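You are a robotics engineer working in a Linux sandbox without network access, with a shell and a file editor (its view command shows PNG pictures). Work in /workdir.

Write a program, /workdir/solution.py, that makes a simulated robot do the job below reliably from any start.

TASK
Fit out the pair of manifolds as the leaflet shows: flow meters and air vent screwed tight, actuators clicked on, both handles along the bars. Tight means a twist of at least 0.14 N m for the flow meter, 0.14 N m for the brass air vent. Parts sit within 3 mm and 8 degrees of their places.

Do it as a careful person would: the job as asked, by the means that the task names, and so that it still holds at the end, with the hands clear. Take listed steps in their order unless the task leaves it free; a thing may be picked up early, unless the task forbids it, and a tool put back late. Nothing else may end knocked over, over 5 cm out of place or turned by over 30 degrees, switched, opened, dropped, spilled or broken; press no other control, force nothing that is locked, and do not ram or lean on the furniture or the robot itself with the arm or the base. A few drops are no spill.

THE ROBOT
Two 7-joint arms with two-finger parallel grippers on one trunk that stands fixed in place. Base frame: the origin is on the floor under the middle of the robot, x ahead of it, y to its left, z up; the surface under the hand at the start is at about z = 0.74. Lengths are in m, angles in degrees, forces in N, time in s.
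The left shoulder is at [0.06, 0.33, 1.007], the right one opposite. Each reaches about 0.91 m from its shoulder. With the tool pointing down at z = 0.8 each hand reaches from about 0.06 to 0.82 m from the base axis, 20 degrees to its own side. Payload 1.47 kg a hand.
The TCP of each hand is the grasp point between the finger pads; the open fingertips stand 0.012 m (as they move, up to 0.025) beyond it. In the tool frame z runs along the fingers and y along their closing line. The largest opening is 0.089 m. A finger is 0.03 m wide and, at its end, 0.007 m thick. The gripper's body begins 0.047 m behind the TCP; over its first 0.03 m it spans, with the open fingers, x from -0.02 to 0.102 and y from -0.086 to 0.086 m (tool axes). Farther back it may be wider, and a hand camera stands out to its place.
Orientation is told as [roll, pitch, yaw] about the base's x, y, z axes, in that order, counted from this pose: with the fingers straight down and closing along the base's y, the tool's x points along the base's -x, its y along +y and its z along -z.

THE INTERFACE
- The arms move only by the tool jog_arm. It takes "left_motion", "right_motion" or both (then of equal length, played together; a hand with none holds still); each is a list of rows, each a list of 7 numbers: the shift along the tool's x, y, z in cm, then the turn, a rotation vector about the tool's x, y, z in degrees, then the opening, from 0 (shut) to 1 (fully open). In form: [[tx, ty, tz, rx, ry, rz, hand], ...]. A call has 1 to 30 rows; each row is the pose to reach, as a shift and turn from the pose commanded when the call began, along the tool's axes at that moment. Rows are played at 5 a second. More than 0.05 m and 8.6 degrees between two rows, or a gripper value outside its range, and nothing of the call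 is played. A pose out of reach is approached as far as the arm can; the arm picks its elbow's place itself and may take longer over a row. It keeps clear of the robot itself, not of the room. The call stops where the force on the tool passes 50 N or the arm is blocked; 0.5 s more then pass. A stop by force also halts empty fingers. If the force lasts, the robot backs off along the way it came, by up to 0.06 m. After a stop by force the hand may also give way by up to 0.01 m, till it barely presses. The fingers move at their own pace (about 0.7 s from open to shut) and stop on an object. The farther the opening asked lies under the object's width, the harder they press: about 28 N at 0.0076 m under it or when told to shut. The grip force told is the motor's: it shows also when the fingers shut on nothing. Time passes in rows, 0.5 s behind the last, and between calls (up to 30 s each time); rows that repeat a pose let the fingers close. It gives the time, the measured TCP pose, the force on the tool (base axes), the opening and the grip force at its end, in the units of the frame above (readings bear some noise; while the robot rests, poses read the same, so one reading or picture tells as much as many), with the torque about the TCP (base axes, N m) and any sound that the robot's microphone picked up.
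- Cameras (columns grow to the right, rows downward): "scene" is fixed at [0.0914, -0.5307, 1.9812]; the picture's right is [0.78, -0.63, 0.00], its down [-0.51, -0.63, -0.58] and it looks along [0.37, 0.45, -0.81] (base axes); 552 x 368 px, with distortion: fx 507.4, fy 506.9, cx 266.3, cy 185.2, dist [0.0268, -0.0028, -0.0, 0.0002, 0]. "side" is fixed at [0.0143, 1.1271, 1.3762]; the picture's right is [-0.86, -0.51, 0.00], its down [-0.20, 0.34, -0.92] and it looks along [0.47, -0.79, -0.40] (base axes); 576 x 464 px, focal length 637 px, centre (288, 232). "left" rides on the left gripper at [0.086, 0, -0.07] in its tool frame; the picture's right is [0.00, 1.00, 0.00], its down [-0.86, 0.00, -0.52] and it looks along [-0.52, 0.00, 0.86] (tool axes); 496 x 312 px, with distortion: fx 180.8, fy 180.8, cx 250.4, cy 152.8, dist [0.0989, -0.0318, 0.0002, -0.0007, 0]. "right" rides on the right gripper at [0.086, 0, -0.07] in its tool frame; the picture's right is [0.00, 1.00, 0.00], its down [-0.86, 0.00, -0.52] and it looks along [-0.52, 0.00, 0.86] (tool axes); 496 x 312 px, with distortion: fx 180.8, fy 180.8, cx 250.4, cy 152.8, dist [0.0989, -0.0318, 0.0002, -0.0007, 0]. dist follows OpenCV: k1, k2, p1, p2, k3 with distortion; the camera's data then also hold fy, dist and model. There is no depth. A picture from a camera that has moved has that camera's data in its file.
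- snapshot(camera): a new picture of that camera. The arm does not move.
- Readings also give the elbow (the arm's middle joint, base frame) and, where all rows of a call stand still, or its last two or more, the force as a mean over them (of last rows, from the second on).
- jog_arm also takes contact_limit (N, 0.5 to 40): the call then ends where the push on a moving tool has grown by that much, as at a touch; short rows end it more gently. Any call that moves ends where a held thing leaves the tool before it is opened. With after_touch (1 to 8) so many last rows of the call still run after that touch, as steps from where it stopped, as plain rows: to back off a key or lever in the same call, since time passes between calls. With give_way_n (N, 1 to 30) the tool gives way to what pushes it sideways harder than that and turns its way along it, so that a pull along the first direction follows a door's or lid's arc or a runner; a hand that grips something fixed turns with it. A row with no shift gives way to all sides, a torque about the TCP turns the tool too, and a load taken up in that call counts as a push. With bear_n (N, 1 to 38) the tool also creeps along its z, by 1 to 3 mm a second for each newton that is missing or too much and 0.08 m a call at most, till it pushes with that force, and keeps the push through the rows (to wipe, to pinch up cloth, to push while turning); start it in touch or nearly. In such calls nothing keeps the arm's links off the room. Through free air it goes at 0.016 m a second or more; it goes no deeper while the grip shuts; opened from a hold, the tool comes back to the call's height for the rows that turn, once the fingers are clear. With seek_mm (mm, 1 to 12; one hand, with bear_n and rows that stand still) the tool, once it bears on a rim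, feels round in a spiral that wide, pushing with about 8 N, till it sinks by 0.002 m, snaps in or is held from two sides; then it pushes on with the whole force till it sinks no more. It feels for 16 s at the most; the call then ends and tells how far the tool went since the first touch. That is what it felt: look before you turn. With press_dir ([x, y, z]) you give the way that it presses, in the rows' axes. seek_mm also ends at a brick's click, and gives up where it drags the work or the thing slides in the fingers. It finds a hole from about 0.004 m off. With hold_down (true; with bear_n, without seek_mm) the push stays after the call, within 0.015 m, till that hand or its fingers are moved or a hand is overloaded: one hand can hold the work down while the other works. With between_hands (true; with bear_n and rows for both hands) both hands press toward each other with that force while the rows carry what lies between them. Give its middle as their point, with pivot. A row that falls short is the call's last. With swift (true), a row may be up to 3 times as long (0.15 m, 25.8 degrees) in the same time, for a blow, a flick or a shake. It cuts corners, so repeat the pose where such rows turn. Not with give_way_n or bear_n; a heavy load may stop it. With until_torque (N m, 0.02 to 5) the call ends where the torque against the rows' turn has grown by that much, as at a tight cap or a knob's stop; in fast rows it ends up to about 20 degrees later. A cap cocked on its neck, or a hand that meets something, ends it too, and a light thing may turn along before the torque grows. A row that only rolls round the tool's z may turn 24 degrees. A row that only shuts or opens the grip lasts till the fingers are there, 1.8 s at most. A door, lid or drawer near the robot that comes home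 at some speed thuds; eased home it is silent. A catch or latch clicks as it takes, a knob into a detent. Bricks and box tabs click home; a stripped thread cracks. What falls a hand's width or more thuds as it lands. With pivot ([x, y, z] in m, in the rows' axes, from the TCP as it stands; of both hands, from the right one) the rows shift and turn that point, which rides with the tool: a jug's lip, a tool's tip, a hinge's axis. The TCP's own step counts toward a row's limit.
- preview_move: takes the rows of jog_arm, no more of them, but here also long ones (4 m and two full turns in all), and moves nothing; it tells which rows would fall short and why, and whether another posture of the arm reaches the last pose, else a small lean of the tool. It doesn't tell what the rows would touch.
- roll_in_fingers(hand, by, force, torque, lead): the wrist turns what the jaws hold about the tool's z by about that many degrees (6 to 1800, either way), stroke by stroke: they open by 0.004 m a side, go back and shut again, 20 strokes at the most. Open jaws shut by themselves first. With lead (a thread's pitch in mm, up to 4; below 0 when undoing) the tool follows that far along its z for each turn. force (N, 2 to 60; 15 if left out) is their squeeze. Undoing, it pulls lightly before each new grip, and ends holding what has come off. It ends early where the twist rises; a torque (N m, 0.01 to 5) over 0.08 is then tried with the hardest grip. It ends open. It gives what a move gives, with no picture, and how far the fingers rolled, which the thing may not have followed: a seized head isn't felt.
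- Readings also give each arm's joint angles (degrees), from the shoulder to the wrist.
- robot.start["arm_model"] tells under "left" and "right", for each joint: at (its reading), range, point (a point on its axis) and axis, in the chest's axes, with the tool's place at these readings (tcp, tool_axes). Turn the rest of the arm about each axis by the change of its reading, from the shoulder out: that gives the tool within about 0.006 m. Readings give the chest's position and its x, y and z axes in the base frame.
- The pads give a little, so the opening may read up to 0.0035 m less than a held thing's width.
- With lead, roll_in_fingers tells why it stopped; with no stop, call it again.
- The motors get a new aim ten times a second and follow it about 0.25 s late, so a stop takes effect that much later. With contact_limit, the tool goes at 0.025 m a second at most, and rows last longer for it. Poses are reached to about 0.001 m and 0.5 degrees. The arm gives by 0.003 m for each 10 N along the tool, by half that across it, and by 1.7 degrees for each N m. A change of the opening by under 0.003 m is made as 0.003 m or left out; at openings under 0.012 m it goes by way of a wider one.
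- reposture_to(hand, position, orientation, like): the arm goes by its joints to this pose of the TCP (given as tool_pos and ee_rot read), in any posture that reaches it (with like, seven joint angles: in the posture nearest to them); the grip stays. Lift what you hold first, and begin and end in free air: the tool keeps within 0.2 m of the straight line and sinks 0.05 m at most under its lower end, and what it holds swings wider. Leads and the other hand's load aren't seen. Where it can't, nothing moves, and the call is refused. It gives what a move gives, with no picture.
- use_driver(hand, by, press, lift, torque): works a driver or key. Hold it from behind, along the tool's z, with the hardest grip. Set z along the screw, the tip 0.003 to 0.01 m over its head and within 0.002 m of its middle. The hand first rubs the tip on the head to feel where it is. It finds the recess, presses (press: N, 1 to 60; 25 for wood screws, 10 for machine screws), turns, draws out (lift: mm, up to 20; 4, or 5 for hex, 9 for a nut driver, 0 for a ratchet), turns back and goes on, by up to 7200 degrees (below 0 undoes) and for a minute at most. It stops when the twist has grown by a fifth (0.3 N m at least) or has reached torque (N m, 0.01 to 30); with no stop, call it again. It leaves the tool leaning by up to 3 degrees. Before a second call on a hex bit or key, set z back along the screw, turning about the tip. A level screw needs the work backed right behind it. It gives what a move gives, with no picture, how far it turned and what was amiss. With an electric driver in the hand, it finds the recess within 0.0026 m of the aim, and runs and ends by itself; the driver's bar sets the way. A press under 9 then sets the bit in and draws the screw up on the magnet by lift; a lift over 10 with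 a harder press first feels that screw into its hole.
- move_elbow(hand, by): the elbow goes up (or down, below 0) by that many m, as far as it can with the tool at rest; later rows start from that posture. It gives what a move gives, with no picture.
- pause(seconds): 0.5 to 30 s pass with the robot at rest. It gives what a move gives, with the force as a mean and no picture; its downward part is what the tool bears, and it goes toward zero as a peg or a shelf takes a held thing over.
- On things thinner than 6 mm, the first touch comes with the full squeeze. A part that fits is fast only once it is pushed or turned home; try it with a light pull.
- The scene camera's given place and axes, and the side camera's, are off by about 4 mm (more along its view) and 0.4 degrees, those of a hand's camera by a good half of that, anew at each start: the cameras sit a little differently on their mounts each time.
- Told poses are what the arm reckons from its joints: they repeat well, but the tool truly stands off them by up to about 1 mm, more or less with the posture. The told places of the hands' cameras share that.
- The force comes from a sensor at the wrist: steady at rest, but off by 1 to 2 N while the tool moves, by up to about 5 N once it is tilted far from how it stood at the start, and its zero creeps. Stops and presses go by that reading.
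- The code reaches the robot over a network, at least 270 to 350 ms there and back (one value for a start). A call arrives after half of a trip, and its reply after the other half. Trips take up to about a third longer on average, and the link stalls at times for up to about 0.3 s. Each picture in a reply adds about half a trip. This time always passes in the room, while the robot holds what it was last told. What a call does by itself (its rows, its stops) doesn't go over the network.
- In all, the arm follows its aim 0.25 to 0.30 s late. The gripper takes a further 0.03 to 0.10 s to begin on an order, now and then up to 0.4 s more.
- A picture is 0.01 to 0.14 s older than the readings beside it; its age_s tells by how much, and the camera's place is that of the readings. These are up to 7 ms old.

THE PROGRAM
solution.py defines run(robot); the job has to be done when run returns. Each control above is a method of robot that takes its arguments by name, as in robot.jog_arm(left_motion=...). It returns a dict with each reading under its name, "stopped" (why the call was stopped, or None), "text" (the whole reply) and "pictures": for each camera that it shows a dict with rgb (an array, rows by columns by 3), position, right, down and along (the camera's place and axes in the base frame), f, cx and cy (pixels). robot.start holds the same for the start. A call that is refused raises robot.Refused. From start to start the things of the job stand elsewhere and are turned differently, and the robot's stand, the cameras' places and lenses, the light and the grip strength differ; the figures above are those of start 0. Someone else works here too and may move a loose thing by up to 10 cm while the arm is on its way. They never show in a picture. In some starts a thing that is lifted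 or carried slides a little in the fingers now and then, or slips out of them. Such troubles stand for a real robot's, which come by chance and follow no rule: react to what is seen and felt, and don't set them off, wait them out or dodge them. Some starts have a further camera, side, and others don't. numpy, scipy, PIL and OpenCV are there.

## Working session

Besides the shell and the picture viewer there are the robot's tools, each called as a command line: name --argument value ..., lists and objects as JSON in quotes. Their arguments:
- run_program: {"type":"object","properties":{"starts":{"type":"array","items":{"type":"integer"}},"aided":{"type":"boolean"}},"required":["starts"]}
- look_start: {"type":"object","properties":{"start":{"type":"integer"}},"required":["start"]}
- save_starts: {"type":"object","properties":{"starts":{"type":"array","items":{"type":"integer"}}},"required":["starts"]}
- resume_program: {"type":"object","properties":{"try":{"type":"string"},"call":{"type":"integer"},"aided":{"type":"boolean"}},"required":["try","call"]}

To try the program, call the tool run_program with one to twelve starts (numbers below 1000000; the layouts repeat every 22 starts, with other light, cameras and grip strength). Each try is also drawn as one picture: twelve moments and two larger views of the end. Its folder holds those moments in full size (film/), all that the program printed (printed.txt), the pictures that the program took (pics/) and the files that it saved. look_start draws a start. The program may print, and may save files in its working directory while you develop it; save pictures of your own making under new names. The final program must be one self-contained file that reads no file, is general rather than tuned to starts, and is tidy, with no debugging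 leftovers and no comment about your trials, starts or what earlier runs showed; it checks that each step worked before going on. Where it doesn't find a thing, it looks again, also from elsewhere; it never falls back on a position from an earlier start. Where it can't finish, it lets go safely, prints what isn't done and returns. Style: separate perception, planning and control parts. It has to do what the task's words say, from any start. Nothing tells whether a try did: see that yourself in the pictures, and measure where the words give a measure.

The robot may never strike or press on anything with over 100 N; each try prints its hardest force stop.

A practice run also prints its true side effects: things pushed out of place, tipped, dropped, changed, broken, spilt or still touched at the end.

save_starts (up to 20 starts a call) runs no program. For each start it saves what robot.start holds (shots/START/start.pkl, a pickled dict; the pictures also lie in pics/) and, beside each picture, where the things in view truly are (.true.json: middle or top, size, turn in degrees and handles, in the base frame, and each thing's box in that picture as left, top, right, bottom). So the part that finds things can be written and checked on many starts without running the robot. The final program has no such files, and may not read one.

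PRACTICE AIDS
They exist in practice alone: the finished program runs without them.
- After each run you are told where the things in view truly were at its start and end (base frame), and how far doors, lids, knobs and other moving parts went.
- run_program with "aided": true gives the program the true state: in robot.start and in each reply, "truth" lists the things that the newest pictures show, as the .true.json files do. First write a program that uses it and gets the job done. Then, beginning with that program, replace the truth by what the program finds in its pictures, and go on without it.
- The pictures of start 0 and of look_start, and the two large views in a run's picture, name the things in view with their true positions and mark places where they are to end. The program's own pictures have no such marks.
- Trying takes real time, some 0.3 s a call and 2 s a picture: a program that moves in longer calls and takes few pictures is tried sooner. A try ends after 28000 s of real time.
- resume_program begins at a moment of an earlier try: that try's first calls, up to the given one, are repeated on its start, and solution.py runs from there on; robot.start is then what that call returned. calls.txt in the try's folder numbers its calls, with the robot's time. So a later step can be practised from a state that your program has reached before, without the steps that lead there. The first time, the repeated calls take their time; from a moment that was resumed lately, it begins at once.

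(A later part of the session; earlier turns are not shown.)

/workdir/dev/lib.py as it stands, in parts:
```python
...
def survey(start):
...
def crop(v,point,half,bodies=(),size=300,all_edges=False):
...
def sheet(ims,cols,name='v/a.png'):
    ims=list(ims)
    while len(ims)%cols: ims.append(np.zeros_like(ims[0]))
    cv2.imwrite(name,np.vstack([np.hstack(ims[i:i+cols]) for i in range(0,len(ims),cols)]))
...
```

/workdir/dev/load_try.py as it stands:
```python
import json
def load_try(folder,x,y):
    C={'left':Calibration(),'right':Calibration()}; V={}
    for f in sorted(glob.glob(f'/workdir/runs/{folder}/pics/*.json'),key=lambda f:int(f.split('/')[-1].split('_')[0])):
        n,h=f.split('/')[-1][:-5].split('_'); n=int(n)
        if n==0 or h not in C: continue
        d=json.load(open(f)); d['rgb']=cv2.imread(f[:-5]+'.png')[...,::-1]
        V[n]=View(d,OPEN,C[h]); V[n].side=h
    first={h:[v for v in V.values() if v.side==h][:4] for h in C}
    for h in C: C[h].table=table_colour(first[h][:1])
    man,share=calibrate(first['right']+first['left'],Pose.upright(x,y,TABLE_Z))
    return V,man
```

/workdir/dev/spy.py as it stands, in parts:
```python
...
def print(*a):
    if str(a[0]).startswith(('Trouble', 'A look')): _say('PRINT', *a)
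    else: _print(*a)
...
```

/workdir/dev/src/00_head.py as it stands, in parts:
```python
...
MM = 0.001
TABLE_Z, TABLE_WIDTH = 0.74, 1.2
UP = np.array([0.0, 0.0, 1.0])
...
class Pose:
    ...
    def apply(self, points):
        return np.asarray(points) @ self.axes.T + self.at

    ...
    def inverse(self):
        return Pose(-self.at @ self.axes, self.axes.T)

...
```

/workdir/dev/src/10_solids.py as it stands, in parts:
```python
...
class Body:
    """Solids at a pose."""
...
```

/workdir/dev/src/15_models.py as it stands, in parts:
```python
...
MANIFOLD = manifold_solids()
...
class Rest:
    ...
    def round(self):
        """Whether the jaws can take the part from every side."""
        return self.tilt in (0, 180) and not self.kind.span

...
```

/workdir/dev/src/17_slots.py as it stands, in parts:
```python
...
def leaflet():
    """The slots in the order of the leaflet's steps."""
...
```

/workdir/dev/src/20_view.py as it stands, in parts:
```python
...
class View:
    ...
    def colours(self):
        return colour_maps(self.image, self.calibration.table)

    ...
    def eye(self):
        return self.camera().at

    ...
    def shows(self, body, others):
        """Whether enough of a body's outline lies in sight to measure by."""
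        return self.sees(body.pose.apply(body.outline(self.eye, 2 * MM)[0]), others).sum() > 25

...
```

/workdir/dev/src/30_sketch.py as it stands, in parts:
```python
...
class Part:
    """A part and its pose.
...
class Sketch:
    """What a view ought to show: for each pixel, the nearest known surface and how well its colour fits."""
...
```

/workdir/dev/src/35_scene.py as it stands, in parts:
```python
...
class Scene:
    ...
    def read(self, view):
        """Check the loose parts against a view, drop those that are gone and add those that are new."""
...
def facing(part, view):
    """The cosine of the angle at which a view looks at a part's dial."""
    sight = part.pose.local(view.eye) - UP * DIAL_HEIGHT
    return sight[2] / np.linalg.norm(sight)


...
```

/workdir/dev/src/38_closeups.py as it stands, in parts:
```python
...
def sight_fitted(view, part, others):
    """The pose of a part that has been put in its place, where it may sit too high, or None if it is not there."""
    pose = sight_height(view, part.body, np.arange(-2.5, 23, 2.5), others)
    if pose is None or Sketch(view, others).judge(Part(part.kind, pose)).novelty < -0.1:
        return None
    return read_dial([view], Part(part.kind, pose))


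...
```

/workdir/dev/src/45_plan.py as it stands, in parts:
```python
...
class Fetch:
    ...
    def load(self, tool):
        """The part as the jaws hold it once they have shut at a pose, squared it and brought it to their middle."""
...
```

run_program --starts '[97,102,103,104,105,106,107,108,109,110,111,112]' --aided false

```text
start 97: the program ran to its end; ended at 1626 s after 756 calls; force stops 0; side effects: none; picture: runs/037_start97/film.png
truly, at the start (base frame, m): red lock ring middle [0.73, 0.28, 0.747], turned -116.0 degrees; red lock ring middle [0.67, 0.263, 0.747], turned -89.0 degrees; red lock ring middle [0.89, 0.282, 0.747], turned -86.0 degrees; red lock ring middle [0.883, 0.343, 0.747], turned -104.0 degrees; red thermometer middle [0.701, -0.347, 0.764], turned -63.0 degrees; red butterfly handle middle [0.655, 0.439, 0.752], turned 27.0 degrees; blue thermometer middle [0.67, -0.284, 0.764], turned -63.0 degrees; blue butterfly handle middle [0.844, 0.418, 0.752], turned 23.0 degrees; flow meter middle [0.549, -0.345, 0.785], turned -63.0 degrees; valve actuator middle [0.499, 0.314, 0.766], turned -96.0 degrees; flow meter middle [0.607, -0.316, 0.785], turned -48.0 degrees; valve actuator middle [0.564, 0.348, 0.766], turned -87.0 degrees; flow meter middle [0.581, -0.407, 0.785], turned -33.0 degrees; valve actuator middle [0.773, 0.185, 0.766], turned -65.0 degrees; flow meter middle [0.639, -0.378, 0.785], turned -18.0 degrees; valve actuator middle [0.572, 0.255, 0.766], turned -75.0 degrees
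truly, at the end (base frame, m): red lock ring middle [0.705, -0.064, 0.863], turned -97.0 degrees; red lock ring middle [0.705, -0.005, 0.863], turned -30.0 degrees; red lock ring middle [0.706, 0.115, 0.863], turned -101.0 degrees; red lock ring middle [0.705, 0.055, 0.863], turned 179.0 degrees; red thermometer middle [0.705, -0.125, 0.848], turned -91.0 degrees; red butterfly handle middle [0.705, 0.185, 0.86], turned -90.0 degrees; blue thermometer middle [0.605, -0.125, 0.823], turned -90.0 degrees; blue butterfly handle middle [0.605, 0.185, 0.835], turned -90.0 degrees; flow meter middle [0.705, 0.055, 0.87], turned 137.0 degrees; valve actuator middle [0.605, -0.065, 0.849], turned -127.0 degrees; flow meter middle [0.705, -0.005, 0.87], turned 180.0 degrees; valve actuator middle [0.605, -0.005, 0.849], turned -148.0 degrees; flow meter middle [0.705, -0.065, 0.87], turned -163.0 degrees; valve actuator middle [0.605, 0.115, 0.849], turned 55.0 degrees; flow meter middle [0.705, 0.115, 0.87], turned -133.0 degrees; valve actuator middle [0.605, 0.055, 0.849], turned -90.0 degrees
Trouble: the lock ring 2 does not sit right
Trouble: the blue handle slipped out of the fingers
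All parts are fitted.

start 102: the program ran to its end; ended at 1750 s after 826 calls; force stops 0; side effects: none; picture: runs/037_start102/film.png
truly, at the start (base frame, m): red lock ring middle [0.782, 0.33, 0.747], turned -97.0 degrees; red lock ring middle [0.742, 0.474, 0.747], turned -105.0 degrees; red lock ring middle [0.849, 0.393, 0.747], turned -119.0 degrees; red lock ring middle [0.765, 0.407, 0.747], turned -117.0 degrees; red thermometer middle [0.628, -0.269, 0.764], turned -93.0 degrees; red butterfly handle middle [0.646, 0.501, 0.752], turned -33.0 degrees; blue thermometer middle [0.632, -0.2, 0.764], turned -93.0 degrees; blue butterfly handle middle [0.74, 0.552, 0.752], turned 7.0 degrees; flow meter middle [0.497, -0.192, 0.785], turned -93.0 degrees; valve actuator middle [0.513, 0.35, 0.766], turned -60.0 degrees; flow meter middle [0.562, -0.196, 0.785], turned -78.0 degrees; valve actuator middle [0.562, 0.512, 0.766], turned -102.0 degrees; flow meter middle [0.493, -0.262, 0.785], turned -63.0 degrees; valve actuator middle [0.593, 0.408, 0.766], turned -64.0 degrees; flow meter middle [0.558, -0.265, 0.785], turned -48.0 degrees; valve actuator middle [0.667, 0.421, 0.766], turned -63.0 degrees
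truly, at the end (base frame, m): red lock ring middle [0.705, 0.215, 0.863], turned -36.0 degrees; red lock ring middle [0.704, 0.036, 0.863], turned -119.0 degrees; red lock ring middle [0.705, 0.156, 0.863], turned -105.0 degrees; red lock ring middle [0.704, 0.095, 0.863], turned -147.0 degrees; red thermometer middle [0.705, -0.024, 0.848], turned -92.0 degrees; red butterfly handle middle [0.705, 0.286, 0.86], turned -89.0 degrees; blue thermometer middle [0.605, -0.025, 0.823], turned -91.0 degrees; blue butterfly handle middle [0.605, 0.285, 0.835], turned -89.0 degrees; flow meter middle [0.705, 0.215, 0.87], turned 147.0 degrees; valve actuator middle [0.605, 0.035, 0.849], turned -91.0 degrees; flow meter middle [0.705, 0.155, 0.87], turned 153.0 degrees; valve actuator middle [0.605, 0.095, 0.849], turned 24.0 degrees; flow meter middle [0.705, 0.095, 0.87], turned 165.0 degrees; valve actuator middle [0.605, 0.215, 0.849], turned -138.0 degrees; flow meter middle [0.705, 0.035, 0.87], turned 165.0 degrees; valve actuator middle [0.605, 0.155, 0.849], turned -138.0 degrees
Trouble: the lock ring is not between the fingers
Trouble: the actuator slipped out of the fingers
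All parts are fitted.

start 103: the program ran to its end; ended at 1492 s after 698 calls; force stops 0; side effects: none; picture: runs/037_start103/film.png
truly, at the start (base frame, m): red lock ring middle [0.778, 0.23, 0.747], turned -81.0 degrees; red lock ring middle [0.857, 0.296, 0.747], turned -125.0 degrees; red lock ring middle [0.734, 0.362, 0.747], turned -73.0 degrees; red lock ring middle [0.851, 0.373, 0.747], turned -96.0 degrees; red thermometer middle [0.659, -0.39, 0.764], turned -106.0 degrees; red butterfly handle middle [0.509, 0.428, 0.752], turned -15.0 degrees; blue thermometer middle [0.678, -0.323, 0.764], turned -106.0 degrees; blue butterfly handle middle [0.706, 0.45, 0.752], turned -26.0 degrees; flow meter middle [0.549, -0.285, 0.785], turned -106.0 degrees; valve actuator middle [0.473, 0.185, 0.766], turned -101.0 degrees; flow meter middle [0.611, -0.303, 0.785], turned -91.0 degrees; valve actuator middle [0.52, 0.255, 0.766], turned -69.0 degrees; flow meter middle [0.529, -0.352, 0.785], turned -76.0 degrees; valve actuator middle [0.672, 0.296, 0.766], turned -92.0 degrees; flow meter middle [0.592, -0.37, 0.785], turned -61.0 degrees; valve actuator middle [0.581, 0.379, 0.766], turned -92.0 degrees
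truly, at the end (base frame, m): red lock ring middle [0.706, 0.115, 0.863], turned -141.0 degrees; red lock ring middle [0.706, 0.055, 0.863], turned -155.0 degrees; red lock ring middle [0.705, -0.065, 0.863], turned -117.0 degrees; red lock ring middle [0.706, -0.005, 0.863], turned -152.0 degrees; red thermometer middle [0.705, -0.125, 0.848], turned -90.0 degrees; red butterfly handle middle [0.705, 0.185, 0.86], turned -90.0 degrees; blue thermometer middle [0.605, -0.125, 0.823], turned -90.0 degrees; blue butterfly handle middle [0.605, 0.185, 0.835], turned -90.0 degrees; flow meter middle [0.705, -0.065, 0.87], turned 120.0 degrees; valve actuator middle [0.605, -0.065, 0.849], turned -116.0 degrees; flow meter middle [0.705, 0.115, 0.87], turned 140.0 degrees; valve actuator middle [0.605, 0.055, 0.849], turned -113.0 degrees; flow meter middle [0.705, 0.055, 0.87], turned 122.0 degrees; valve actuator middle [0.605, 0.115, 0.849], turned -137.0 degrees; flow meter middle [0.705, -0.005, 0.87], turned 147.0 degrees; valve actuator middle [0.605, -0.005, 0.849], turned -152.0 degrees
All parts are fitted.

start 104: the program ran to its end; ended at 1581 s after 719 calls; force stops 0; side effects: none; picture: runs/037_start104/film.png
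truly, at the start (base frame, m): red lock ring middle [0.69, 0.285, 0.747], turned -83.0 degrees; red lock ring middle [0.705, 0.339, 0.747], turned -100.0 degrees; red lock ring middle [0.77, 0.273, 0.747], turned -88.0 degrees; red lock ring middle [0.764, 0.403, 0.747], turned -72.0 degrees; red thermometer middle [0.836, -0.368, 0.764], turned -89.0 degrees; red butterfly handle middle [0.623, 0.457, 0.752], turned 7.0 degrees; blue thermometer middle [0.835, -0.298, 0.764], turned -89.0 degrees; blue butterfly handle middle [0.721, 0.463, 0.752], turned -19.0 degrees; flow meter middle [0.7, -0.301, 0.785], turned -89.0 degrees; valve actuator middle [0.45, 0.281, 0.766], turned -52.0 degrees; flow meter middle [0.765, -0.3, 0.785], turned -74.0 degrees; valve actuator middle [0.504, 0.397, 0.766], turned -51.0 degrees; flow meter middle [0.701, -0.371, 0.785], turned -59.0 degrees; valve actuator middle [0.775, 0.204, 0.766], turned -127.0 degrees; flow meter middle [0.766, -0.37, 0.785], turned -44.0 degrees; valve actuator middle [0.621, 0.286, 0.766], turned -126.0 degrees
truly, at the end (base frame, m): red lock ring middle [0.705, 0.054, 0.863], turned -97.0 degrees; red lock ring middle [0.705, -0.006, 0.863], turned -146.0 degrees; red lock ring middle [0.705, 0.114, 0.863], turned -103.0 degrees; red lock ring middle [0.705, -0.066, 0.863], turned -103.0 degrees; red thermometer middle [0.705, -0.125, 0.848], turned -91.0 degrees; red butterfly handle middle [0.705, 0.185, 0.86], turned -90.0 degrees; blue thermometer middle [0.605, -0.125, 0.823], turned -91.0 degrees; blue butterfly handle middle [0.605, 0.185, 0.835], turned -90.0 degrees; flow meter middle [0.705, 0.115, 0.87], turned 154.0 degrees; valve actuator middle [0.605, 0.055, 0.849], turned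 -112.0 degrees; flow meter middle [0.705, 0.055, 0.87], turned 164.0 degrees; valve actuator middle [0.605, -0.005, 0.849], turned -125.0 degrees; flow meter middle [0.705, -0.065, 0.87], turned 165.0 degrees; valve actuator middle [0.605, 0.115, 0.849], turned -7.0 degrees; flow meter middle [0.705, -0.005, 0.87], turned -177.0 degrees; valve actuator middle [0.605, -0.065, 0.849], turned -156.0 degrees
All parts are fitted.

start 105: the program ran to its end; ended at 1495 s after 703 calls; force stops 0; side effects: none; picture: runs/037_start105/film.png
truly, at the start (base frame, m): red lock ring middle [0.662, 0.296, 0.747], turned -78.0 degrees; red lock ring middle [0.744, 0.383, 0.747], turned -87.0 degrees; red lock ring middle [0.781, 0.305, 0.747], turned -87.0 degrees; red lock ring middle [0.823, 0.362, 0.747], turned -103.0 degrees; red thermometer middle [0.703, -0.373, 0.764], turned -78.0 degrees; red butterfly handle middle [0.541, 0.428, 0.752], turned 10.0 degrees; blue thermometer middle [0.688, -0.305, 0.764], turned -78.0 degrees; blue butterfly handle middle [0.681, 0.418, 0.752], turned -7.0 degrees; flow meter middle [0.556, -0.332, 0.785], turned -78.0 degrees; valve actuator middle [0.522, 0.25, 0.766], turned -121.0 degrees; flow meter middle [0.62, -0.319, 0.785], turned -63.0 degrees; valve actuator middle [0.504, 0.326, 0.766], turned -124.0 degrees; flow meter middle [0.57, -0.401, 0.785], turned -48.0 degrees; valve actuator middle [0.772, 0.2, 0.766], turned -86.0 degrees; flow meter middle [0.634, -0.387, 0.785], turned -33.0 degrees; valve actuator middle [0.601, 0.299, 0.766], turned -88.0 degrees
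truly, at the end (base frame, m): red lock ring middle [0.704, -0.005, 0.863], turned -108.0 degrees; red lock ring middle [0.705, 0.055, 0.863], turned -117.0 degrees; red lock ring middle [0.705, -0.065, 0.863], turned -118.0 degrees; red lock ring middle [0.705, 0.115, 0.863], turned -163.0 degrees; red thermometer middle [0.705, -0.125, 0.848], turned -90.0 degrees; red butterfly handle middle [0.705, 0.185, 0.86], turned -89.0 degrees; blue thermometer middle [0.605, -0.125, 0.823], turned -91.0 degrees; blue butterfly handle middle [0.605, 0.185, 0.835], turned -89.0 degrees; flow meter middle [0.705, 0.055, 0.87], turned 166.0 degrees; valve actuator middle [0.605, 0.055, 0.849], turned -166.0 degrees; flow meter middle [0.705, -0.005, 0.87], turned 167.0 degrees; valve actuator middle [0.605, -0.065, 0.849], turned -150.0 degrees; flow meter middle [0.705, -0.065, 0.87], turned -180.0 degrees; valve actuator middle [0.605, 0.115, 0.849], turned 38.0 degrees; flow meter middle [0.705, 0.115, 0.87], turned 170.0 degrees; valve actuator middle [0.605, -0.005, 0.849], turned -147.0 degrees
All parts are fitted.

start 106: the program ran to its end; ended at 1531 s after 713 calls; force stops 0; side effects: none; picture: runs/037_start106/film.png
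truly, at the start (base frame, m): red lock ring middle [0.731, 0.154, 0.747], turned -84.0 degrees; red lock ring middle [0.686, 0.352, 0.747], turned -71.0 degrees; red lock ring middle [0.794, 0.222, 0.747], turned -98.0 degrees; red lock ring middle [0.824, 0.283, 0.747], turned -59.0 degrees; red thermometer middle [0.584, -0.443, 0.764], turned -107.0 degrees; red butterfly handle middle [0.552, 0.38, 0.752], turned -8.0 degrees; blue thermometer middle [0.605, -0.376, 0.764], turned -107.0 degrees; blue butterfly handle middle [0.647, 0.418, 0.752], turned 3.0 degrees; flow meter middle [0.476, -0.335, 0.785], turned -107.0 degrees; valve actuator middle [0.473, 0.145, 0.766], turned -75.0 degrees; flow meter middle [0.538, -0.355, 0.785], turned -92.0 degrees; valve actuator middle [0.534, 0.237, 0.766], turned -78.0 degrees; flow meter middle [0.455, -0.402, 0.785], turned -77.0 degrees; valve actuator middle [0.605, 0.243, 0.766], turned -81.0 degrees; flow meter middle [0.517, -0.422, 0.785], turned -62.0 degrees; valve actuator middle [0.615, 0.31, 0.766], turned -96.0 degrees
truly, at the end (base frame, m): red lock ring middle [0.655, 0.065, 0.863], turned -24.0 degrees; red lock ring middle [0.655, -0.116, 0.863], turned -115.0 degrees; red lock ring middle [0.654, 0.005, 0.863], turned -38.0 degrees; red lock ring middle [0.655, -0.055, 0.863], turned -119.0 degrees; red thermometer middle [0.655, -0.175, 0.848], turned -91.0 degrees; red butterfly handle middle [0.655, 0.135, 0.86], turned -90.0 degrees; blue thermometer middle [0.555, -0.175, 0.823], turned -91.0 degrees; blue butterfly handle middle [0.555, 0.135, 0.835], turned -90.0 degrees; flow meter middle [0.655, 0.005, 0.87], turned 121.0 degrees; valve actuator middle [0.555, -0.055, 0.849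], turned -105.0 degrees; flow meter middle [0.655, 0.065, 0.87], turned 154.0 degrees; valve actuator middle [0.555, -0.115, 0.849], turned -108.0 degrees; flow meter middle [0.655, -0.115, 0.87], turned 168.0 degrees; valve actuator middle [0.555, 0.065, 0.849], turned -126.0 degrees; flow meter middle [0.655, -0.055, 0.87], turned -174.0 degrees; valve actuator middle [0.555, 0.005, 0.849], turned 174.0 degrees
All parts are fitted.

start 107: the program ran to its end; ended at 1504 s after 681 calls; force stops 0; side effects: none; picture: runs/037_start107/film.png
truly, at the start (base frame, m): red lock ring middle [0.726, 0.296, 0.747], turned -88.0 degrees; red lock ring middle [0.738, 0.367, 0.747], turned -93.0 degrees; red lock ring middle [0.681, 0.363, 0.747], turned -99.0 degrees; red lock ring middle [0.88, 0.296, 0.747], turned -115.0 degrees; red thermometer middle [0.596, -0.329, 0.764], turned -104.0 degrees; red butterfly handle middle [0.543, 0.459, 0.752], turned -32.0 degrees; blue thermometer middle [0.613, -0.261, 0.764], turned -104.0 degrees; blue butterfly handle middle [0.863, 0.43, 0.752], turned -6.0 degrees; flow meter middle [0.482, -0.228, 0.785], turned -104.0 degrees; valve actuator middle [0.58, 0.255, 0.766], turned -84.0 degrees; flow meter middle [0.545, -0.244, 0.785], turned -89.0 degrees; valve actuator middle [0.475, 0.343, 0.766], turned -125.0 degrees; flow meter middle [0.465, -0.296, 0.785], turned -74.0 degrees; valve actuator middle [0.659, 0.282, 0.766], turned -60.0 degrees; flow meter middle [0.528, -0.312, 0.785], turned -59.0 degrees; valve actuator middle [0.597, 0.375, 0.766], turned -109.0 degrees
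truly, at the end (base frame, m): red lock ring middle [0.705, 0.055, 0.863], turned -89.0 degrees; red lock ring middle [0.705, -0.005, 0.863], turned -122.0 degrees; red lock ring middle [0.705, -0.064, 0.863], turned -144.0 degrees; red lock ring middle [0.705, 0.115, 0.863], turned -101.0 degrees; red thermometer middle [0.705, -0.125, 0.848], turned -90.0 degrees; red butterfly handle middle [0.705, 0.186, 0.86], turned -91.0 degrees; blue thermometer middle [0.606, -0.125, 0.823], turned -92.0 degrees; blue butterfly handle middle [0.605, 0.186, 0.835], turned -90.0 degrees; flow meter middle [0.705, 0.115, 0.87], turned 138.0 degrees; valve actuator middle [0.605, 0.115, 0.849], turned -87.0 degrees; flow meter middle [0.705, -0.005, 0.87], turned 122.0 degrees; valve actuator middle [0.605, -0.065, 0.849], turned -156.0 degrees; flow meter middle [0.705, -0.065, 0.87], turned 149.0 degrees; valve actuator middle [0.605, -0.005, 0.849], turned -121.0 degrees; flow meter middle [0.705, 0.055, 0.87], turned 129.0 degrees; valve actuator middle [0.605, 0.055, 0.849], turned -170.0 degrees
All parts are fitted.

start 108: the program ran to its end; ended at 1538 s after 722 calls; force stops 0; side effects: none; picture: runs/037_start108/film.png
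truly, at the start (base frame, m): red lock ring middle [0.727, 0.266, 0.747], turned -80.0 degrees; red lock ring middle [0.705, 0.367, 0.747], turned -112.0 degrees; red lock ring middle [0.877, 0.266, 0.747], turned -116.0 degrees; red lock ring middle [0.9, 0.322, 0.747], turned -91.0 degrees; red thermometer middle [0.595, -0.342, 0.764], turned -104.0 degrees; red butterfly handle middle [0.564, 0.421, 0.752], turned 10.0 degrees; blue thermometer middle [0.612, -0.274, 0.764], turned -104.0 degrees; blue butterfly handle middle [0.628, 0.479, 0.752], turned 1.0 degrees; flow meter middle [0.481, -0.242, 0.785], turned -104.0 degrees; valve actuator middle [0.518, 0.239, 0.766], turned -71.0 degrees; flow meter middle [0.544, -0.258, 0.785], turned -89.0 degrees; valve actuator middle [0.49, 0.349, 0.766], turned -120.0 degrees; flow meter middle [0.464, -0.31, 0.785], turned -74.0 degrees; valve actuator middle [0.665, 0.29, 0.766], turned -68.0 degrees; flow meter middle [0.527, -0.326, 0.785], turned -59.0 degrees; valve actuator middle [0.593, 0.361, 0.766], turned -81.0 degrees
truly, at the end (base frame, m): red lock ring middle [0.705, -0.004, 0.863], turned -35.0 degrees; red lock ring middle [0.705, -0.065, 0.863], turned -142.0 degrees; red lock ring middle [0.706, 0.115, 0.863], turned 163.0 degrees; red lock ring middle [0.705, 0.056, 0.863], turned -151.0 degrees; red thermometer middle [0.705, -0.125, 0.848], turned -91.0 degrees; red butterfly handle middle [0.705, 0.186, 0.86], turned -90.0 degrees; blue thermometer middle [0.606, -0.125, 0.823], turned -91.0 degrees; blue butterfly handle middle [0.605, 0.185, 0.835], turned -90.0 degrees; flow meter middle [0.705, 0.115, 0.87], turned 137.0 degrees; valve actuator middle [0.605, 0.115, 0.849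], turned -115.0 degrees; flow meter middle [0.705, -0.005, 0.87], turned 111.0 degrees; valve actuator middle [0.605, -0.065, 0.849], turned -149.0 degrees; flow meter middle [0.705, -0.065, 0.87], turned 150.0 degrees; valve actuator middle [0.605, 0.055, 0.849], turned -128.0 degrees; flow meter middle [0.705, 0.055, 0.87], turned -179.0 degrees; valve actuator middle [0.605, -0.005, 0.849], turned -140.0 degrees
Trouble: the lock ring 1 does not sit right
All parts are fitted.

start 109: the program ran to its end; ended at 4575 s after 2034 calls; force stops 0; side effects: none; picture: runs/037_start109/film.png
truly, at the start (base frame, m): red lock ring middle [0.776, 0.241, 0.747], turned -87.0 degrees; red lock ring middle [0.745, 0.35, 0.747], turned -80.0 degrees; red lock ring middle [0.885, 0.283, 0.747], turned -83.0 degrees; red lock ring middle [0.898, 0.34, 0.747], turned -88.0 degrees; red thermometer middle [0.64, -0.396, 0.764], turned -106.0 degrees; red butterfly handle middle [0.563, 0.436, 0.752], turned -20.0 degrees; blue thermometer middle [0.659, -0.329, 0.764], turned -106.0 degrees; blue butterfly handle middle [0.791, 0.408, 0.752], turned 9.0 degrees; flow meter middle [0.529, -0.292, 0.785], turned -106.0 degrees; valve actuator middle [0.514, 0.31, 0.766], turned -68.0 degrees; flow meter middle [0.591, -0.31, 0.785], turned -91.0 degrees; valve actuator middle [0.593, 0.298, 0.766], turned -60.0 degrees; flow meter middle [0.51, -0.359, 0.785], turned -76.0 degrees; valve actuator middle [0.665, 0.295, 0.766], turned -90.0 degrees; flow meter middle [0.572, -0.377, 0.785], turned -61.0 degrees; valve actuator middle [0.618, 0.37, 0.766], turned -82.0 degrees
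truly, at the end (base frame, m): red lock ring middle [0.705, -0.005, 0.863], turned -117.0 degrees; red lock ring middle [0.706, -0.065, 0.863], turned -111.0 degrees; red lock ring middle [0.705, 0.116, 0.863], turned -98.0 degrees; red lock ring middle [0.706, 0.055, 0.863], turned -73.0 degrees; red thermometer middle [0.705, -0.125, 0.848], turned -91.0 degrees; red butterfly handle middle [0.705, 0.185, 0.86], turned -89.0 degrees; blue thermometer middle [0.605, -0.125, 0.823], turned -91.0 degrees; blue butterfly handle middle [0.605, 0.185, 0.835], turned -90.0 degrees; flow meter middle [0.705, -0.065, 0.87], turned 121.0 degrees; valve actuator middle [0.291, -0.019, 0.761], turned 45.0 degrees; flow meter middle [0.705, 0.115, 0.87], turned -174.0 degrees; valve actuator middle [0.605, -0.005, 0.849], turned -119.0 degrees; flow meter middle [0.705, 0.055, 0.87], turned 165.0 degrees; valve actuator middle [0.605, -0.065, 0.849], turned -120.0 degrees; flow meter middle [0.705, -0.005, 0.87], turned 165.0 degrees; valve actuator middle [0.605, 0.055, 0.849], turned -142.0 degrees
Trouble: the actuator slipped out of the fingers
Trouble: no actuator is to be seen
Trouble: no actuator is to be seen
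Not done: actuator 1

start 110: the program ran to its end; ended at 1642 s after 805 calls; force stops 0; side effects: none; picture: runs/037_start110/film.png
truly, at the start (base frame, m): red lock ring middle [0.703, 0.276, 0.747], turned -96.0 degrees; red lock ring middle [0.731, 0.348, 0.747], turned -91.0 degrees; red lock ring middle [0.781, 0.209, 0.747], turned -95.0 degrees; red lock ring middle [0.906, 0.318, 0.747], turned -67.0 degrees; red thermometer middle [0.667, -0.339, 0.764], turned -96.0 degrees; red butterfly handle middle [0.542, 0.448, 0.752], turned -39.0 degrees; blue thermometer middle [0.674, -0.269, 0.764], turned -96.0 degrees; blue butterfly handle middle [0.724, 0.44, 0.752], turned 9.0 degrees; flow meter middle [0.54, -0.254, 0.785], turned -96.0 degrees; valve actuator middle [0.471, 0.195, 0.766], turned -103.0 degrees; flow meter middle [0.605, -0.261, 0.785], turned -81.0 degrees; valve actuator middle [0.561, 0.33, 0.766], turned -62.0 degrees; flow meter middle [0.532, -0.324, 0.785], turned -66.0 degrees; valve actuator middle [0.633, 0.261, 0.766], turned -73.0 degrees; flow meter middle [0.597, -0.331, 0.785], turned -51.0 degrees; valve actuator middle [0.668, 0.368, 0.766], turned -113.0 degrees
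truly, at the end (base frame, m): red lock ring middle [0.706, -0.005, 0.863], turned -35.0 degrees; red lock ring middle [0.705, -0.064, 0.863], turned -121.0 degrees; red lock ring middle [0.705, 0.116, 0.863], turned 177.0 degrees; red lock ring middle [0.705, 0.056, 0.863], turned -128.0 degrees; red thermometer middle [0.706, -0.125, 0.848], turned -90.0 degrees; red butterfly handle middle [0.705, 0.186, 0.86], turned -90.0 degrees; blue thermometer middle [0.605, -0.125, 0.823], turned -91.0 degrees; blue butterfly handle middle [0.605, 0.186, 0.835], turned -90.0 degrees; flow meter middle [0.705, 0.115, 0.87], turned 132.0 degrees; valve actuator middle [0.605, -0.005, 0.849], turned -149.0 degrees; flow meter middle [0.705, 0.055, 0.87], turned 152.0 degrees; valve actuator middle [0.605, -0.065, 0.849], turned -94.0 degrees; flow meter middle [0.705, -0.065, 0.87], turned 166.0 degrees; valve actuator middle [0.605, 0.115, 0.849], turned -161.0 degrees; flow meter middle [0.705, -0.005, 0.87], turned 180.0 degrees; valve actuator middle [0.605, 0.055, 0.849], turned -173.0 degrees
All parts are fitted.

start 111: the program ran to its end; ended at 1539 s after 713 calls; force stops 0; side effects: none; picture: runs/037_start111/film.png
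truly, at the start (base frame, m): red lock ring middle [0.691, 0.261, 0.747], turned -93.0 degrees; red lock ring middle [0.697, 0.408, 0.747], turned -92.0 degrees; red lock ring middle [0.892, 0.277, 0.747], turned -121.0 degrees; red lock ring middle [0.834, 0.285, 0.747], turned -112.0 degrees; red thermometer middle [0.754, -0.351, 0.764], turned -67.0 degrees; red butterfly handle middle [0.584, 0.405, 0.752], turned -13.0 degrees; blue thermometer middle [0.726, -0.287, 0.764], turned -67.0 degrees; blue butterfly handle middle [0.66, 0.342, 0.752], turned -4.0 degrees; flow meter middle [0.602, -0.341, 0.785], turned -67.0 degrees; valve actuator middle [0.453, 0.168, 0.766], turned -90.0 degrees; flow meter middle [0.662, -0.315, 0.785], turned -52.0 degrees; valve actuator middle [0.517, 0.335, 0.766], turned -75.0 degrees; flow meter middle [0.63, -0.405, 0.785], turned -37.0 degrees; valve actuator middle [0.775, 0.203, 0.766], turned -115.0 degrees; flow meter middle [0.689, -0.379, 0.785], turned -22.0 degrees; valve actuator middle [0.585, 0.316, 0.766], turned -104.0 degrees
truly, at the end (base frame, m): red lock ring middle [0.705, -0.004, 0.863], turned -33.0 degrees; red lock ring middle [0.705, -0.064, 0.863], turned -122.0 degrees; red lock ring middle [0.705, 0.115, 0.863], turned -136.0 degrees; red lock ring middle [0.705, 0.056, 0.863], turned -142.0 degrees; red thermometer middle [0.705, -0.125, 0.848], turned -90.0 degrees; red butterfly handle middle [0.705, 0.185, 0.86], turned -90.0 degrees; blue thermometer middle [0.605, -0.125, 0.823], turned -89.0 degrees; blue butterfly handle middle [0.605, 0.185, 0.835], turned -90.0 degrees; flow meter middle [0.705, -0.005, 0.87], turned 165.0 degrees; valve actuator middle [0.605, 0.055, 0.849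], turned -136.0 degrees; flow meter middle [0.705, -0.065, 0.87], turned 166.0 degrees; valve actuator middle [0.605, -0.065, 0.849], turned -106.0 degrees; flow meter middle [0.705, 0.055, 0.87], turned -150.0 degrees; valve actuator middle [0.605, 0.115, 0.849], turned 5.0 degrees; flow meter middle [0.705, 0.115, 0.87], turned -150.0 degrees; valve actuator middle [0.605, -0.005, 0.849], turned -163.0 degrees
All parts are fitted.

start 112: the program ran to its end; ended at 1595 s after 795 calls; force stops 0; side effects: none; picture: runs/037_start112/film.png
truly, at the start (base frame, m): red lock ring middle [0.736, 0.305, 0.747], turned -116.0 degrees; red lock ring middle [0.73, 0.36, 0.747], turned -90.0 degrees; red lock ring middle [0.905, 0.273, 0.747], turned -107.0 degrees; red lock ring middle [0.812, 0.276, 0.747], turned -94.0 degrees; red thermometer middle [0.683, -0.333, 0.764], turned -84.0 degrees; red butterfly handle middle [0.702, 0.479, 0.752], turned -7.0 degrees; blue thermometer middle [0.676, -0.264, 0.764], turned -84.0 degrees; blue butterfly handle middle [0.784, 0.418, 0.752], turned 18.0 degrees; flow meter middle [0.542, -0.277, 0.785], turned -84.0 degrees; valve actuator middle [0.548, 0.307, 0.766], turned -75.0 degrees; flow meter middle [0.607, -0.271, 0.785], turned -69.0 degrees; valve actuator middle [0.477, 0.294, 0.766], turned -56.0 degrees; flow meter middle [0.549, -0.347, 0.785], turned -54.0 degrees; valve actuator middle [0.662, 0.262, 0.766], turned -83.0 degrees; flow meter middle [0.614, -0.34, 0.785], turned -39.0 degrees; valve actuator middle [0.67, 0.363, 0.766], turned -67.0 degrees
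truly, at the end (base frame, m): red lock ring middle [0.705, -0.065, 0.863], turned -117.0 degrees; red lock ring middle [0.705, -0.005, 0.863], turned -120.0 degrees; red lock ring middle [0.705, 0.115, 0.863], turned -119.0 degrees; red lock ring middle [0.705, 0.055, 0.863], turned -109.0 degrees; red thermometer middle [0.705, -0.125, 0.848], turned -91.0 degrees; red butterfly handle middle [0.705, 0.185, 0.86], turned -90.0 degrees; blue butterfly handle middle [0.605, 0.186, 0.835], turned -90.0 degrees; flow meter middle [0.705, 0.055, 0.87], turned 150.0 degrees; valve actuator middle [0.605, -0.065, 0.849], turned -105.0 degrees; flow meter middle [0.705, 0.115, 0.87], turned 169.0 degrees; valve actuator middle [0.605, 0.055, 0.849], turned -116.0 degrees; flow meter middle [0.705, -0.065, 0.87], turned -179.0 degrees; valve actuator middle [0.605, 0.115, 0.849], turned -52.0 degrees; flow meter middle [0.705, -0.005, 0.87], turned 180.0 degrees; valve actuator middle [0.605, -0.005, 0.849], turned -126.0 degrees; brass air vent middle [0.705, -0.185, 0.869], turned 124.0 degrees
Trouble: the blue handle is not between the fingers
All parts are fitted.
```

View /workdir/runs/037_start109/film.png

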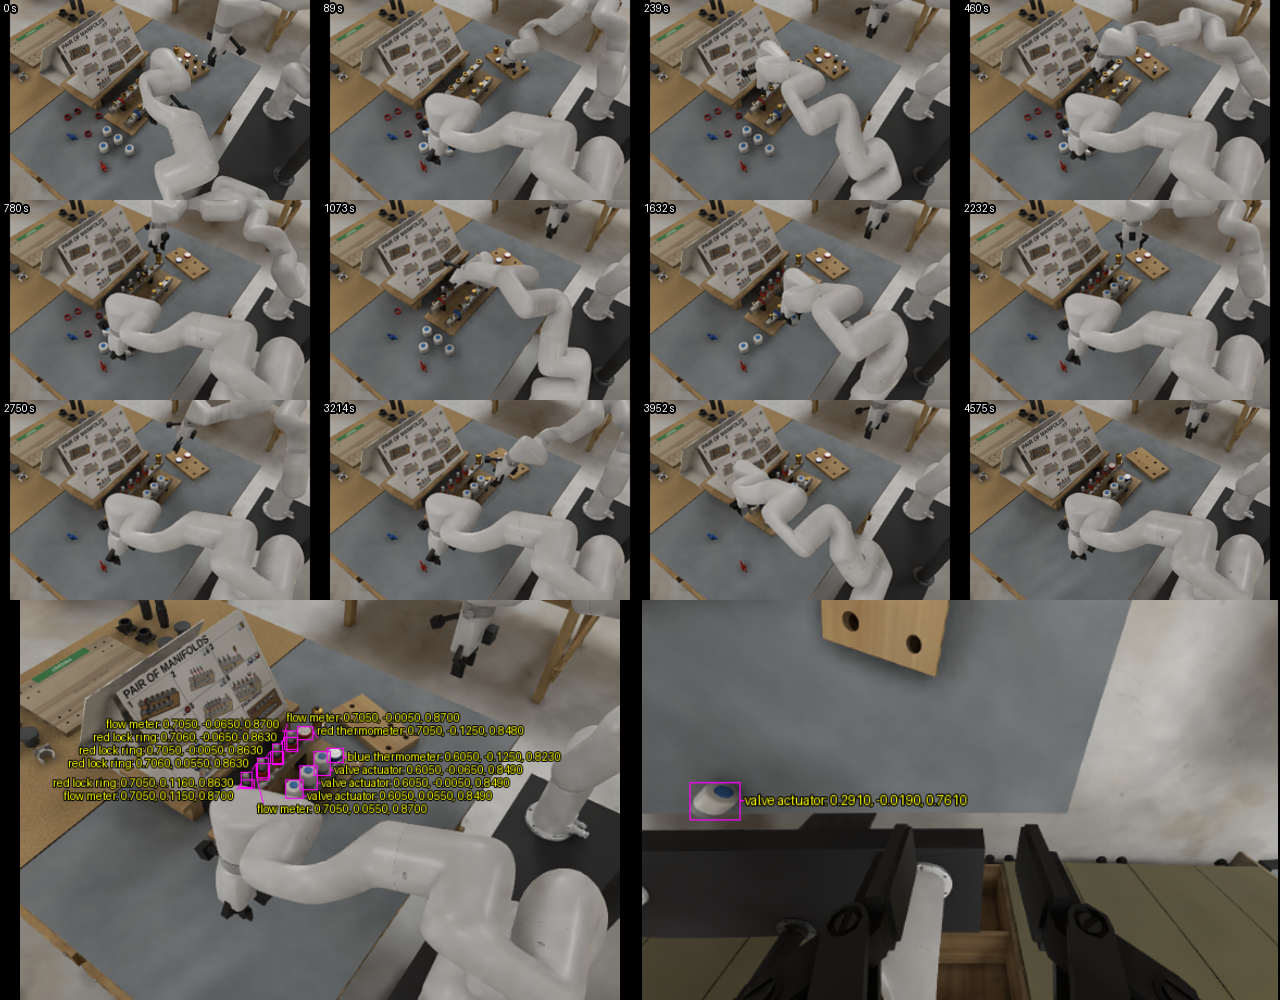

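View /workdir/runs/037_start112/film.png

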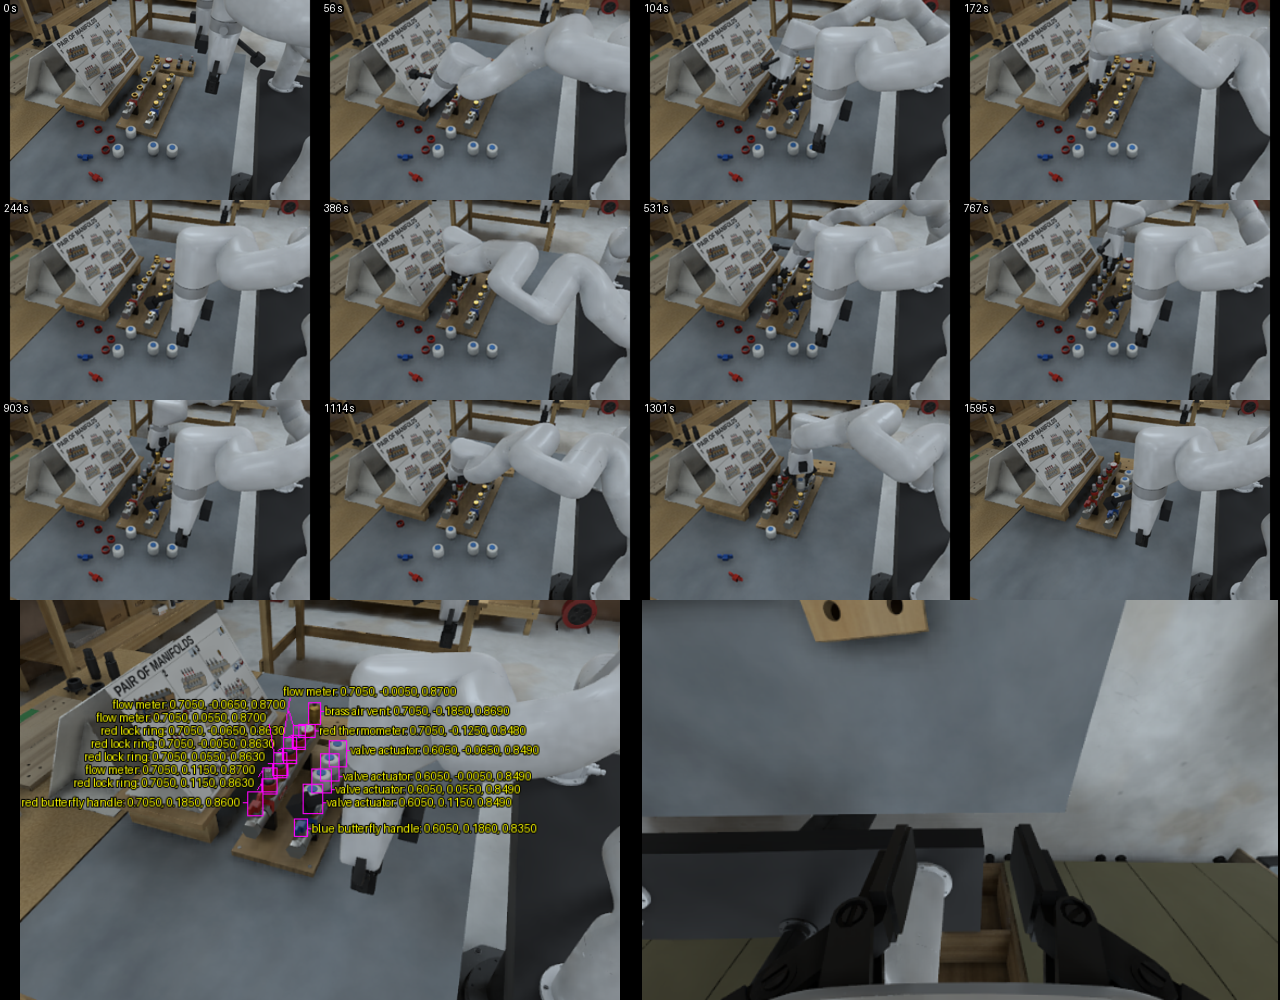

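```bash
cd /workdir; cp solution.py dev/solution_037.py; cp -r dev/src dev/src_bak37; ls runs/037_start109/film; ls runs/037_start109/pics | grep png | sort -n | awk -F_ '$1>600' | sed 's/.png//;s/_left/l/;s/_right/r/' | tr '\n' ' '
```

```text
00_0s.png
01_89s.png
02_239s.png
03_460s.png
04_780s.png
05_1073s.png
06_1632s.png
07_2232s.png
08_2750s.png
09_3214s.png
10_3952s.png
11_4575s.png
602l 604l 607l 609l 611l 613l 615l 617l 619l 621l 623l 625l 629l 631l 633l 636l 638l 640l 642l 644l 646l 648l 650l 652l 654l 656l 660l 662l 664l 667l 669l 673r 675r 677r 679r 681r 683r 685r 687r 689r 691r 693r 695r 697r 700r 704r 708r 710r 712r 714r 716r 718r 720r 722r 725r 727r 729r 732r 734r 737r 739r 741r 743r 745r 747r 751l 754l 756l 758l 760l 762l 764l 768l 771l 778l 783l 800l 803l 806l 812l 817l 835l 838l 841l 846l 851l 866l 868l 870l 872l 874l 876l 878l 882r 885r 887r 891l 894l 896l 898l 900l 902l 904l 906l 910r 912r 914r 916r 918r 920r 922r 925r 927r 931l 933l 935l 937l 939l 941l 943l 945l 947l 949l 953l 955l 957l 959l 961l 963l 966l 968l 970l 972l 974l 976l 978l 980l 982l 984l 986l 988l 992l 994l 996l 998l 1002r 1006l 1008l 1010l 1013l 1015l 1017l 1022r 1024r 1028l 1031l 1033l 1037r 1039r 1041r 1045r 1047r 1050r 1052r 1054r 1056r 1058r 1060r 1063r 1065r 1069r 1071r 1073r 1075r 1077r 1079r 1081r 1083r 1085r 1087r 1089r 1091r 1095l 1097l 1099l 1101l 1103l 1105l 1108l 1111l 1113l 1115l 1120r 1122r 1124r 1128l 1130l 1132l 1134l 1138r 1140r 1142r 1146l 1148l 1150l 1152l 1156r 1158r 1161r 1166l 1168l 1170l 1173l 1175l 1177l 1179l 1181l 1185r 1187r 1189r 1193l 1195l 1197l 1199l 1201l 1203l 1205l 1207l 1209l 1211l 1213l 1217l 1219l 1222l 1227l 1229l 1232l 1236l 1238l 1240l 1246l 1248l 1250l 1252l 1254l 1256l 1258l 1260l 1262l 1264l 1268r 1270r 1272r 1274r 1276r 1278r 1280r 1282r 1284r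 1286r 1288r 1292r 1294r 1297r 1300r 1302r 1304r 1306r 1308r 1312l 1314l 1316l 1318l 1320l 1322l 1324l 1328r 1330r 1332r 1336l 1338l 1340l 1342l 1344l 1346l 1348l 1350l 1352l 1354l 1356l 1359l 1361l 1363l 1365l 1367l 1369l 1371l 1373l 1375l 1377l 1379l 1381l 1383l 1385l 1387l 1389l 1391l 1393l 1395l 1397l 1399l 1401l 1404l 1409r 1411r 1413r 1415r 1417r 1419r 1421r 1424r 1426r 1430r 1432r 1434r 1438r 1441r 1443r 1445r 1449r 1451r 1453r 1457l 1461r 1463r 1465r 1468r 1470r 1472r 1476l 1478l 1480l 1482l 1484l 1486l 1488l 1490l 1492l 1494l 1498r 1501r 1503r 1508l 1512r 1514r 1516r 1520l 1522l 1524l 1526l 1528l 1532r 1534r 1536r 1540l 1542l 1544l 1546l 1548l 1550l 1552l 1554l 1560l 1562l 1564l 1568l 1570l 1572l 1574l 1577l 1579l 1581l 1583l 1585l 1587l 1589l 1591l 1593l 1595l 1597l 1599l 1601l 1603l 1605l 1609r 1613l 1615l 1617l 1619l 1621l 1623l 1627r 1629r 1631r 1633r 1635r 1637r 1639r 1643r 1647r 1651r 1653r 1658r 1660r 1663r 1665r 1667r 1670r 1672r 1676r 1678r 1680r 1682r 1684r 1686r 1688r 1690r 1692r 1696l 1700r 1702r 1704r 1708l 1710l 1712l 1716r 1718r 1720r 1724l 1726l 1728l 1730l 1732l 1734l 1736l 1739l 1741l 1743l 1747r 1749r 1751r 1756l 1758l 1760l 1762l 1767r 1769r 1772r 1776l 1778l 1780l 1782l 1784l 1786l 1788l 1790l 1792l 1794l 1796l 1798l 1800l 1802l 1804l 1806l 1808l 1811l 1813l 1819l 1821l 1824l 1829l 1831l 1833l 1835l 1837l 1839l 1841l 1843l 1845l 1847l 1851r 1853r 1855r 1857r 1859r 1861r 1863r 1865r 1867r 1869r 1873r 1875r 1877r 1882l 1884l 1886l 1888l 1891l 1893l 1895l 1899r 1901r 1903r 1907l 1909l 1911l 1913l 1915l 1917l 1919l 1922l 1924l 1926l 1928l 1930l 1932l 1934l 1936l 1938l 1940l 1942l 1944l 1946l 1948l 1950l 1952l 1954l 1956l 1958l 1960l 1962l 1966r 1970l 1972l 1974l 1978r 1980r 1982r 1984r 1986r 1988r 1990r 1992r 1994r 1997r 1999r 2001r 2003r 2005r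 2007r 2009r 2012r 2015r 2020r 2025r 2030r 2035r 2038r 2041r 2047r 2052r 2055r 2060r 2065l 2069l 2071l 2073l 2075l 2077l 2079l 2083l 2086l 2091l 2096l 2099l 2102l 2105l 2110l 2115l 
```

```bash
cd /workdir; export OMP_NUM_THREADS=1; cat > /tmp/m1.py <<'E'
exec(open('/workdir/dev/lib.py').read())
for s in range(22,44):
    V,T,M=survey(s); xs=[]; lo=[]; hi=[]
    for v in V['right']+V['left']:
        rays=v.rays(); d=(TABLE_Z-v.eye[2])/np.minimum(rays[...,2],-1e-3); g=v.eye[:2]+rays[...,:2]*d[...,None]
        sk=Sketch(v,[]); free=(sk.depth>d-1e-3)&(d<0.6)
        t=v.colours['table']>0.5
        near=free&(np.abs(g[...,1]-M.at[1])<0.45)
        edges=np.arange(0.1,0.42,0.005); idx=np.digitize(g[...,0][near],edges); cnt=np.bincount(idx,minlength=len(edges)+1); ok=np.bincount(idx,t[near],minlength=len(edges)+1)
        f=ok/np.maximum(cnt,1)
        for i in range(len(edges)-1,1,-1):
            if cnt[i]>30 and cnt[i+1]>30 and f[i]<0.5 and f[i+1]>0.5: xs.append(edges[i]); break
    print(s,M.at[:2].round(3),'yaw %.1f'%M.yaw,'edge',np.round(np.median(xs),3),len(xs),'rel',np.round(np.median(xs)-M.at[0],3),flush=True)
E
python /tmp/m1.py
```

```text
22 [0.655 0.025] yaw -0.2 edge 0.25 11 rel -0.405
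23 [0.656 0.026] yaw -0.0 edge 0.25 10 rel -0.406
24 [0.654 0.026] yaw -0.0 edge 0.25 9 rel -0.404
25 [0.655 0.025] yaw -0.0 edge 0.25 10 rel -0.405
26 [0.656 0.025] yaw 0.0 edge 0.25 11 rel -0.406
27 [0.605 0.075] yaw 0.2 edge 0.2 9 rel -0.405
28 [0.655 0.025] yaw -0.0 edge 0.25 9 rel -0.405
29 [0.654 0.025] yaw 0.3 edge 0.245 10 rel -0.409
30 [0.655 0.024] yaw 0.5 edge 0.25 9 rel -0.405
31 [0.655 0.025] yaw -0.0 edge 0.25 11 rel -0.405
32 [0.655 0.024] yaw 0.2 edge 0.25 10 rel -0.405
33 [0.655 0.026] yaw 0.0 edge 0.25 10 rel -0.405
34 [ 0.606 -0.025] yaw -0.1 edge 0.2 9 rel -0.406
35 [0.605 0.176] yaw -0.3 edge 0.2 9 rel -0.405
36 [0.655 0.125] yaw 0.1 edge 0.25 11 rel -0.405
37 [0.655 0.025] yaw -0.0 edge 0.25 9 rel -0.405
38 [0.655 0.025] yaw 0.2 edge 0.25 9 rel -0.405
39 [0.655 0.025] yaw 0.4 edge 0.245 11 rel -0.41
40 [ 0.605 -0.025] yaw -0.2 edge 0.2 9 rel -0.405
41 [0.655 0.025] yaw 0.3 edge 0.25 10 rel -0.405
42 [0.655 0.025] yaw 0.2 edge 0.25 9 rel -0.405
43 [0.656 0.025] yaw -0.1 edge 0.25 11 rel -0.406
```

```bash
cd /workdir; export OMP_NUM_THREADS=1; cat > dev/dialcheck.py <<'E'
"""dialcheck.py folder... : seated thermometers measured in the last right-hand pictures"""
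exec(open('/workdir/dev/lib.py').read()); exec(open('/workdir/dev/load_try.py').read())
ims=[]
for folder in sys.argv[1:]:
    start=int(folder.split('start')[1]); at,ax,_,_=pickle.load(open(f'/tmp/cal{22+start%22}.pkl','rb'))
    V,man=load_try(folder,at[0],at[1])
    for sl in [s for s in leaflet() if s.kind.dial]:
        place=man@sl.place; others=[Body(MANIFOLD,man)]
        ks=[k for k in V if np.linalg.norm(V[k].eye-place.at)<0.2 and V[k].shows(Body(sl.kind.solids,place),others) and facing(Part(sl.kind,place),V[k])>0.6]
        k=ks[-1]; v=V[k]; p=sight_fitted(v,Part(sl.kind,place),others); o=place.inverse()@p
        print(folder,sl.name,k,'offset',(o.at/MM).round(1),'yaw %.1f'%o.yaw); ims.append(crop(v,place.apply(UP*0.02),0.06,[Body(sl.kind.solids,place)],400))
sheet(ims,4)
E
python dev/dialcheck.py 037_start112
```

```text
037_start112 blue thermometer 768 offset [-1.   0.4 -0.9] yaw -0.5
037_start112 red thermometer 794 offset [-0.5 -0.8 -0.6] yaw -0.5
```

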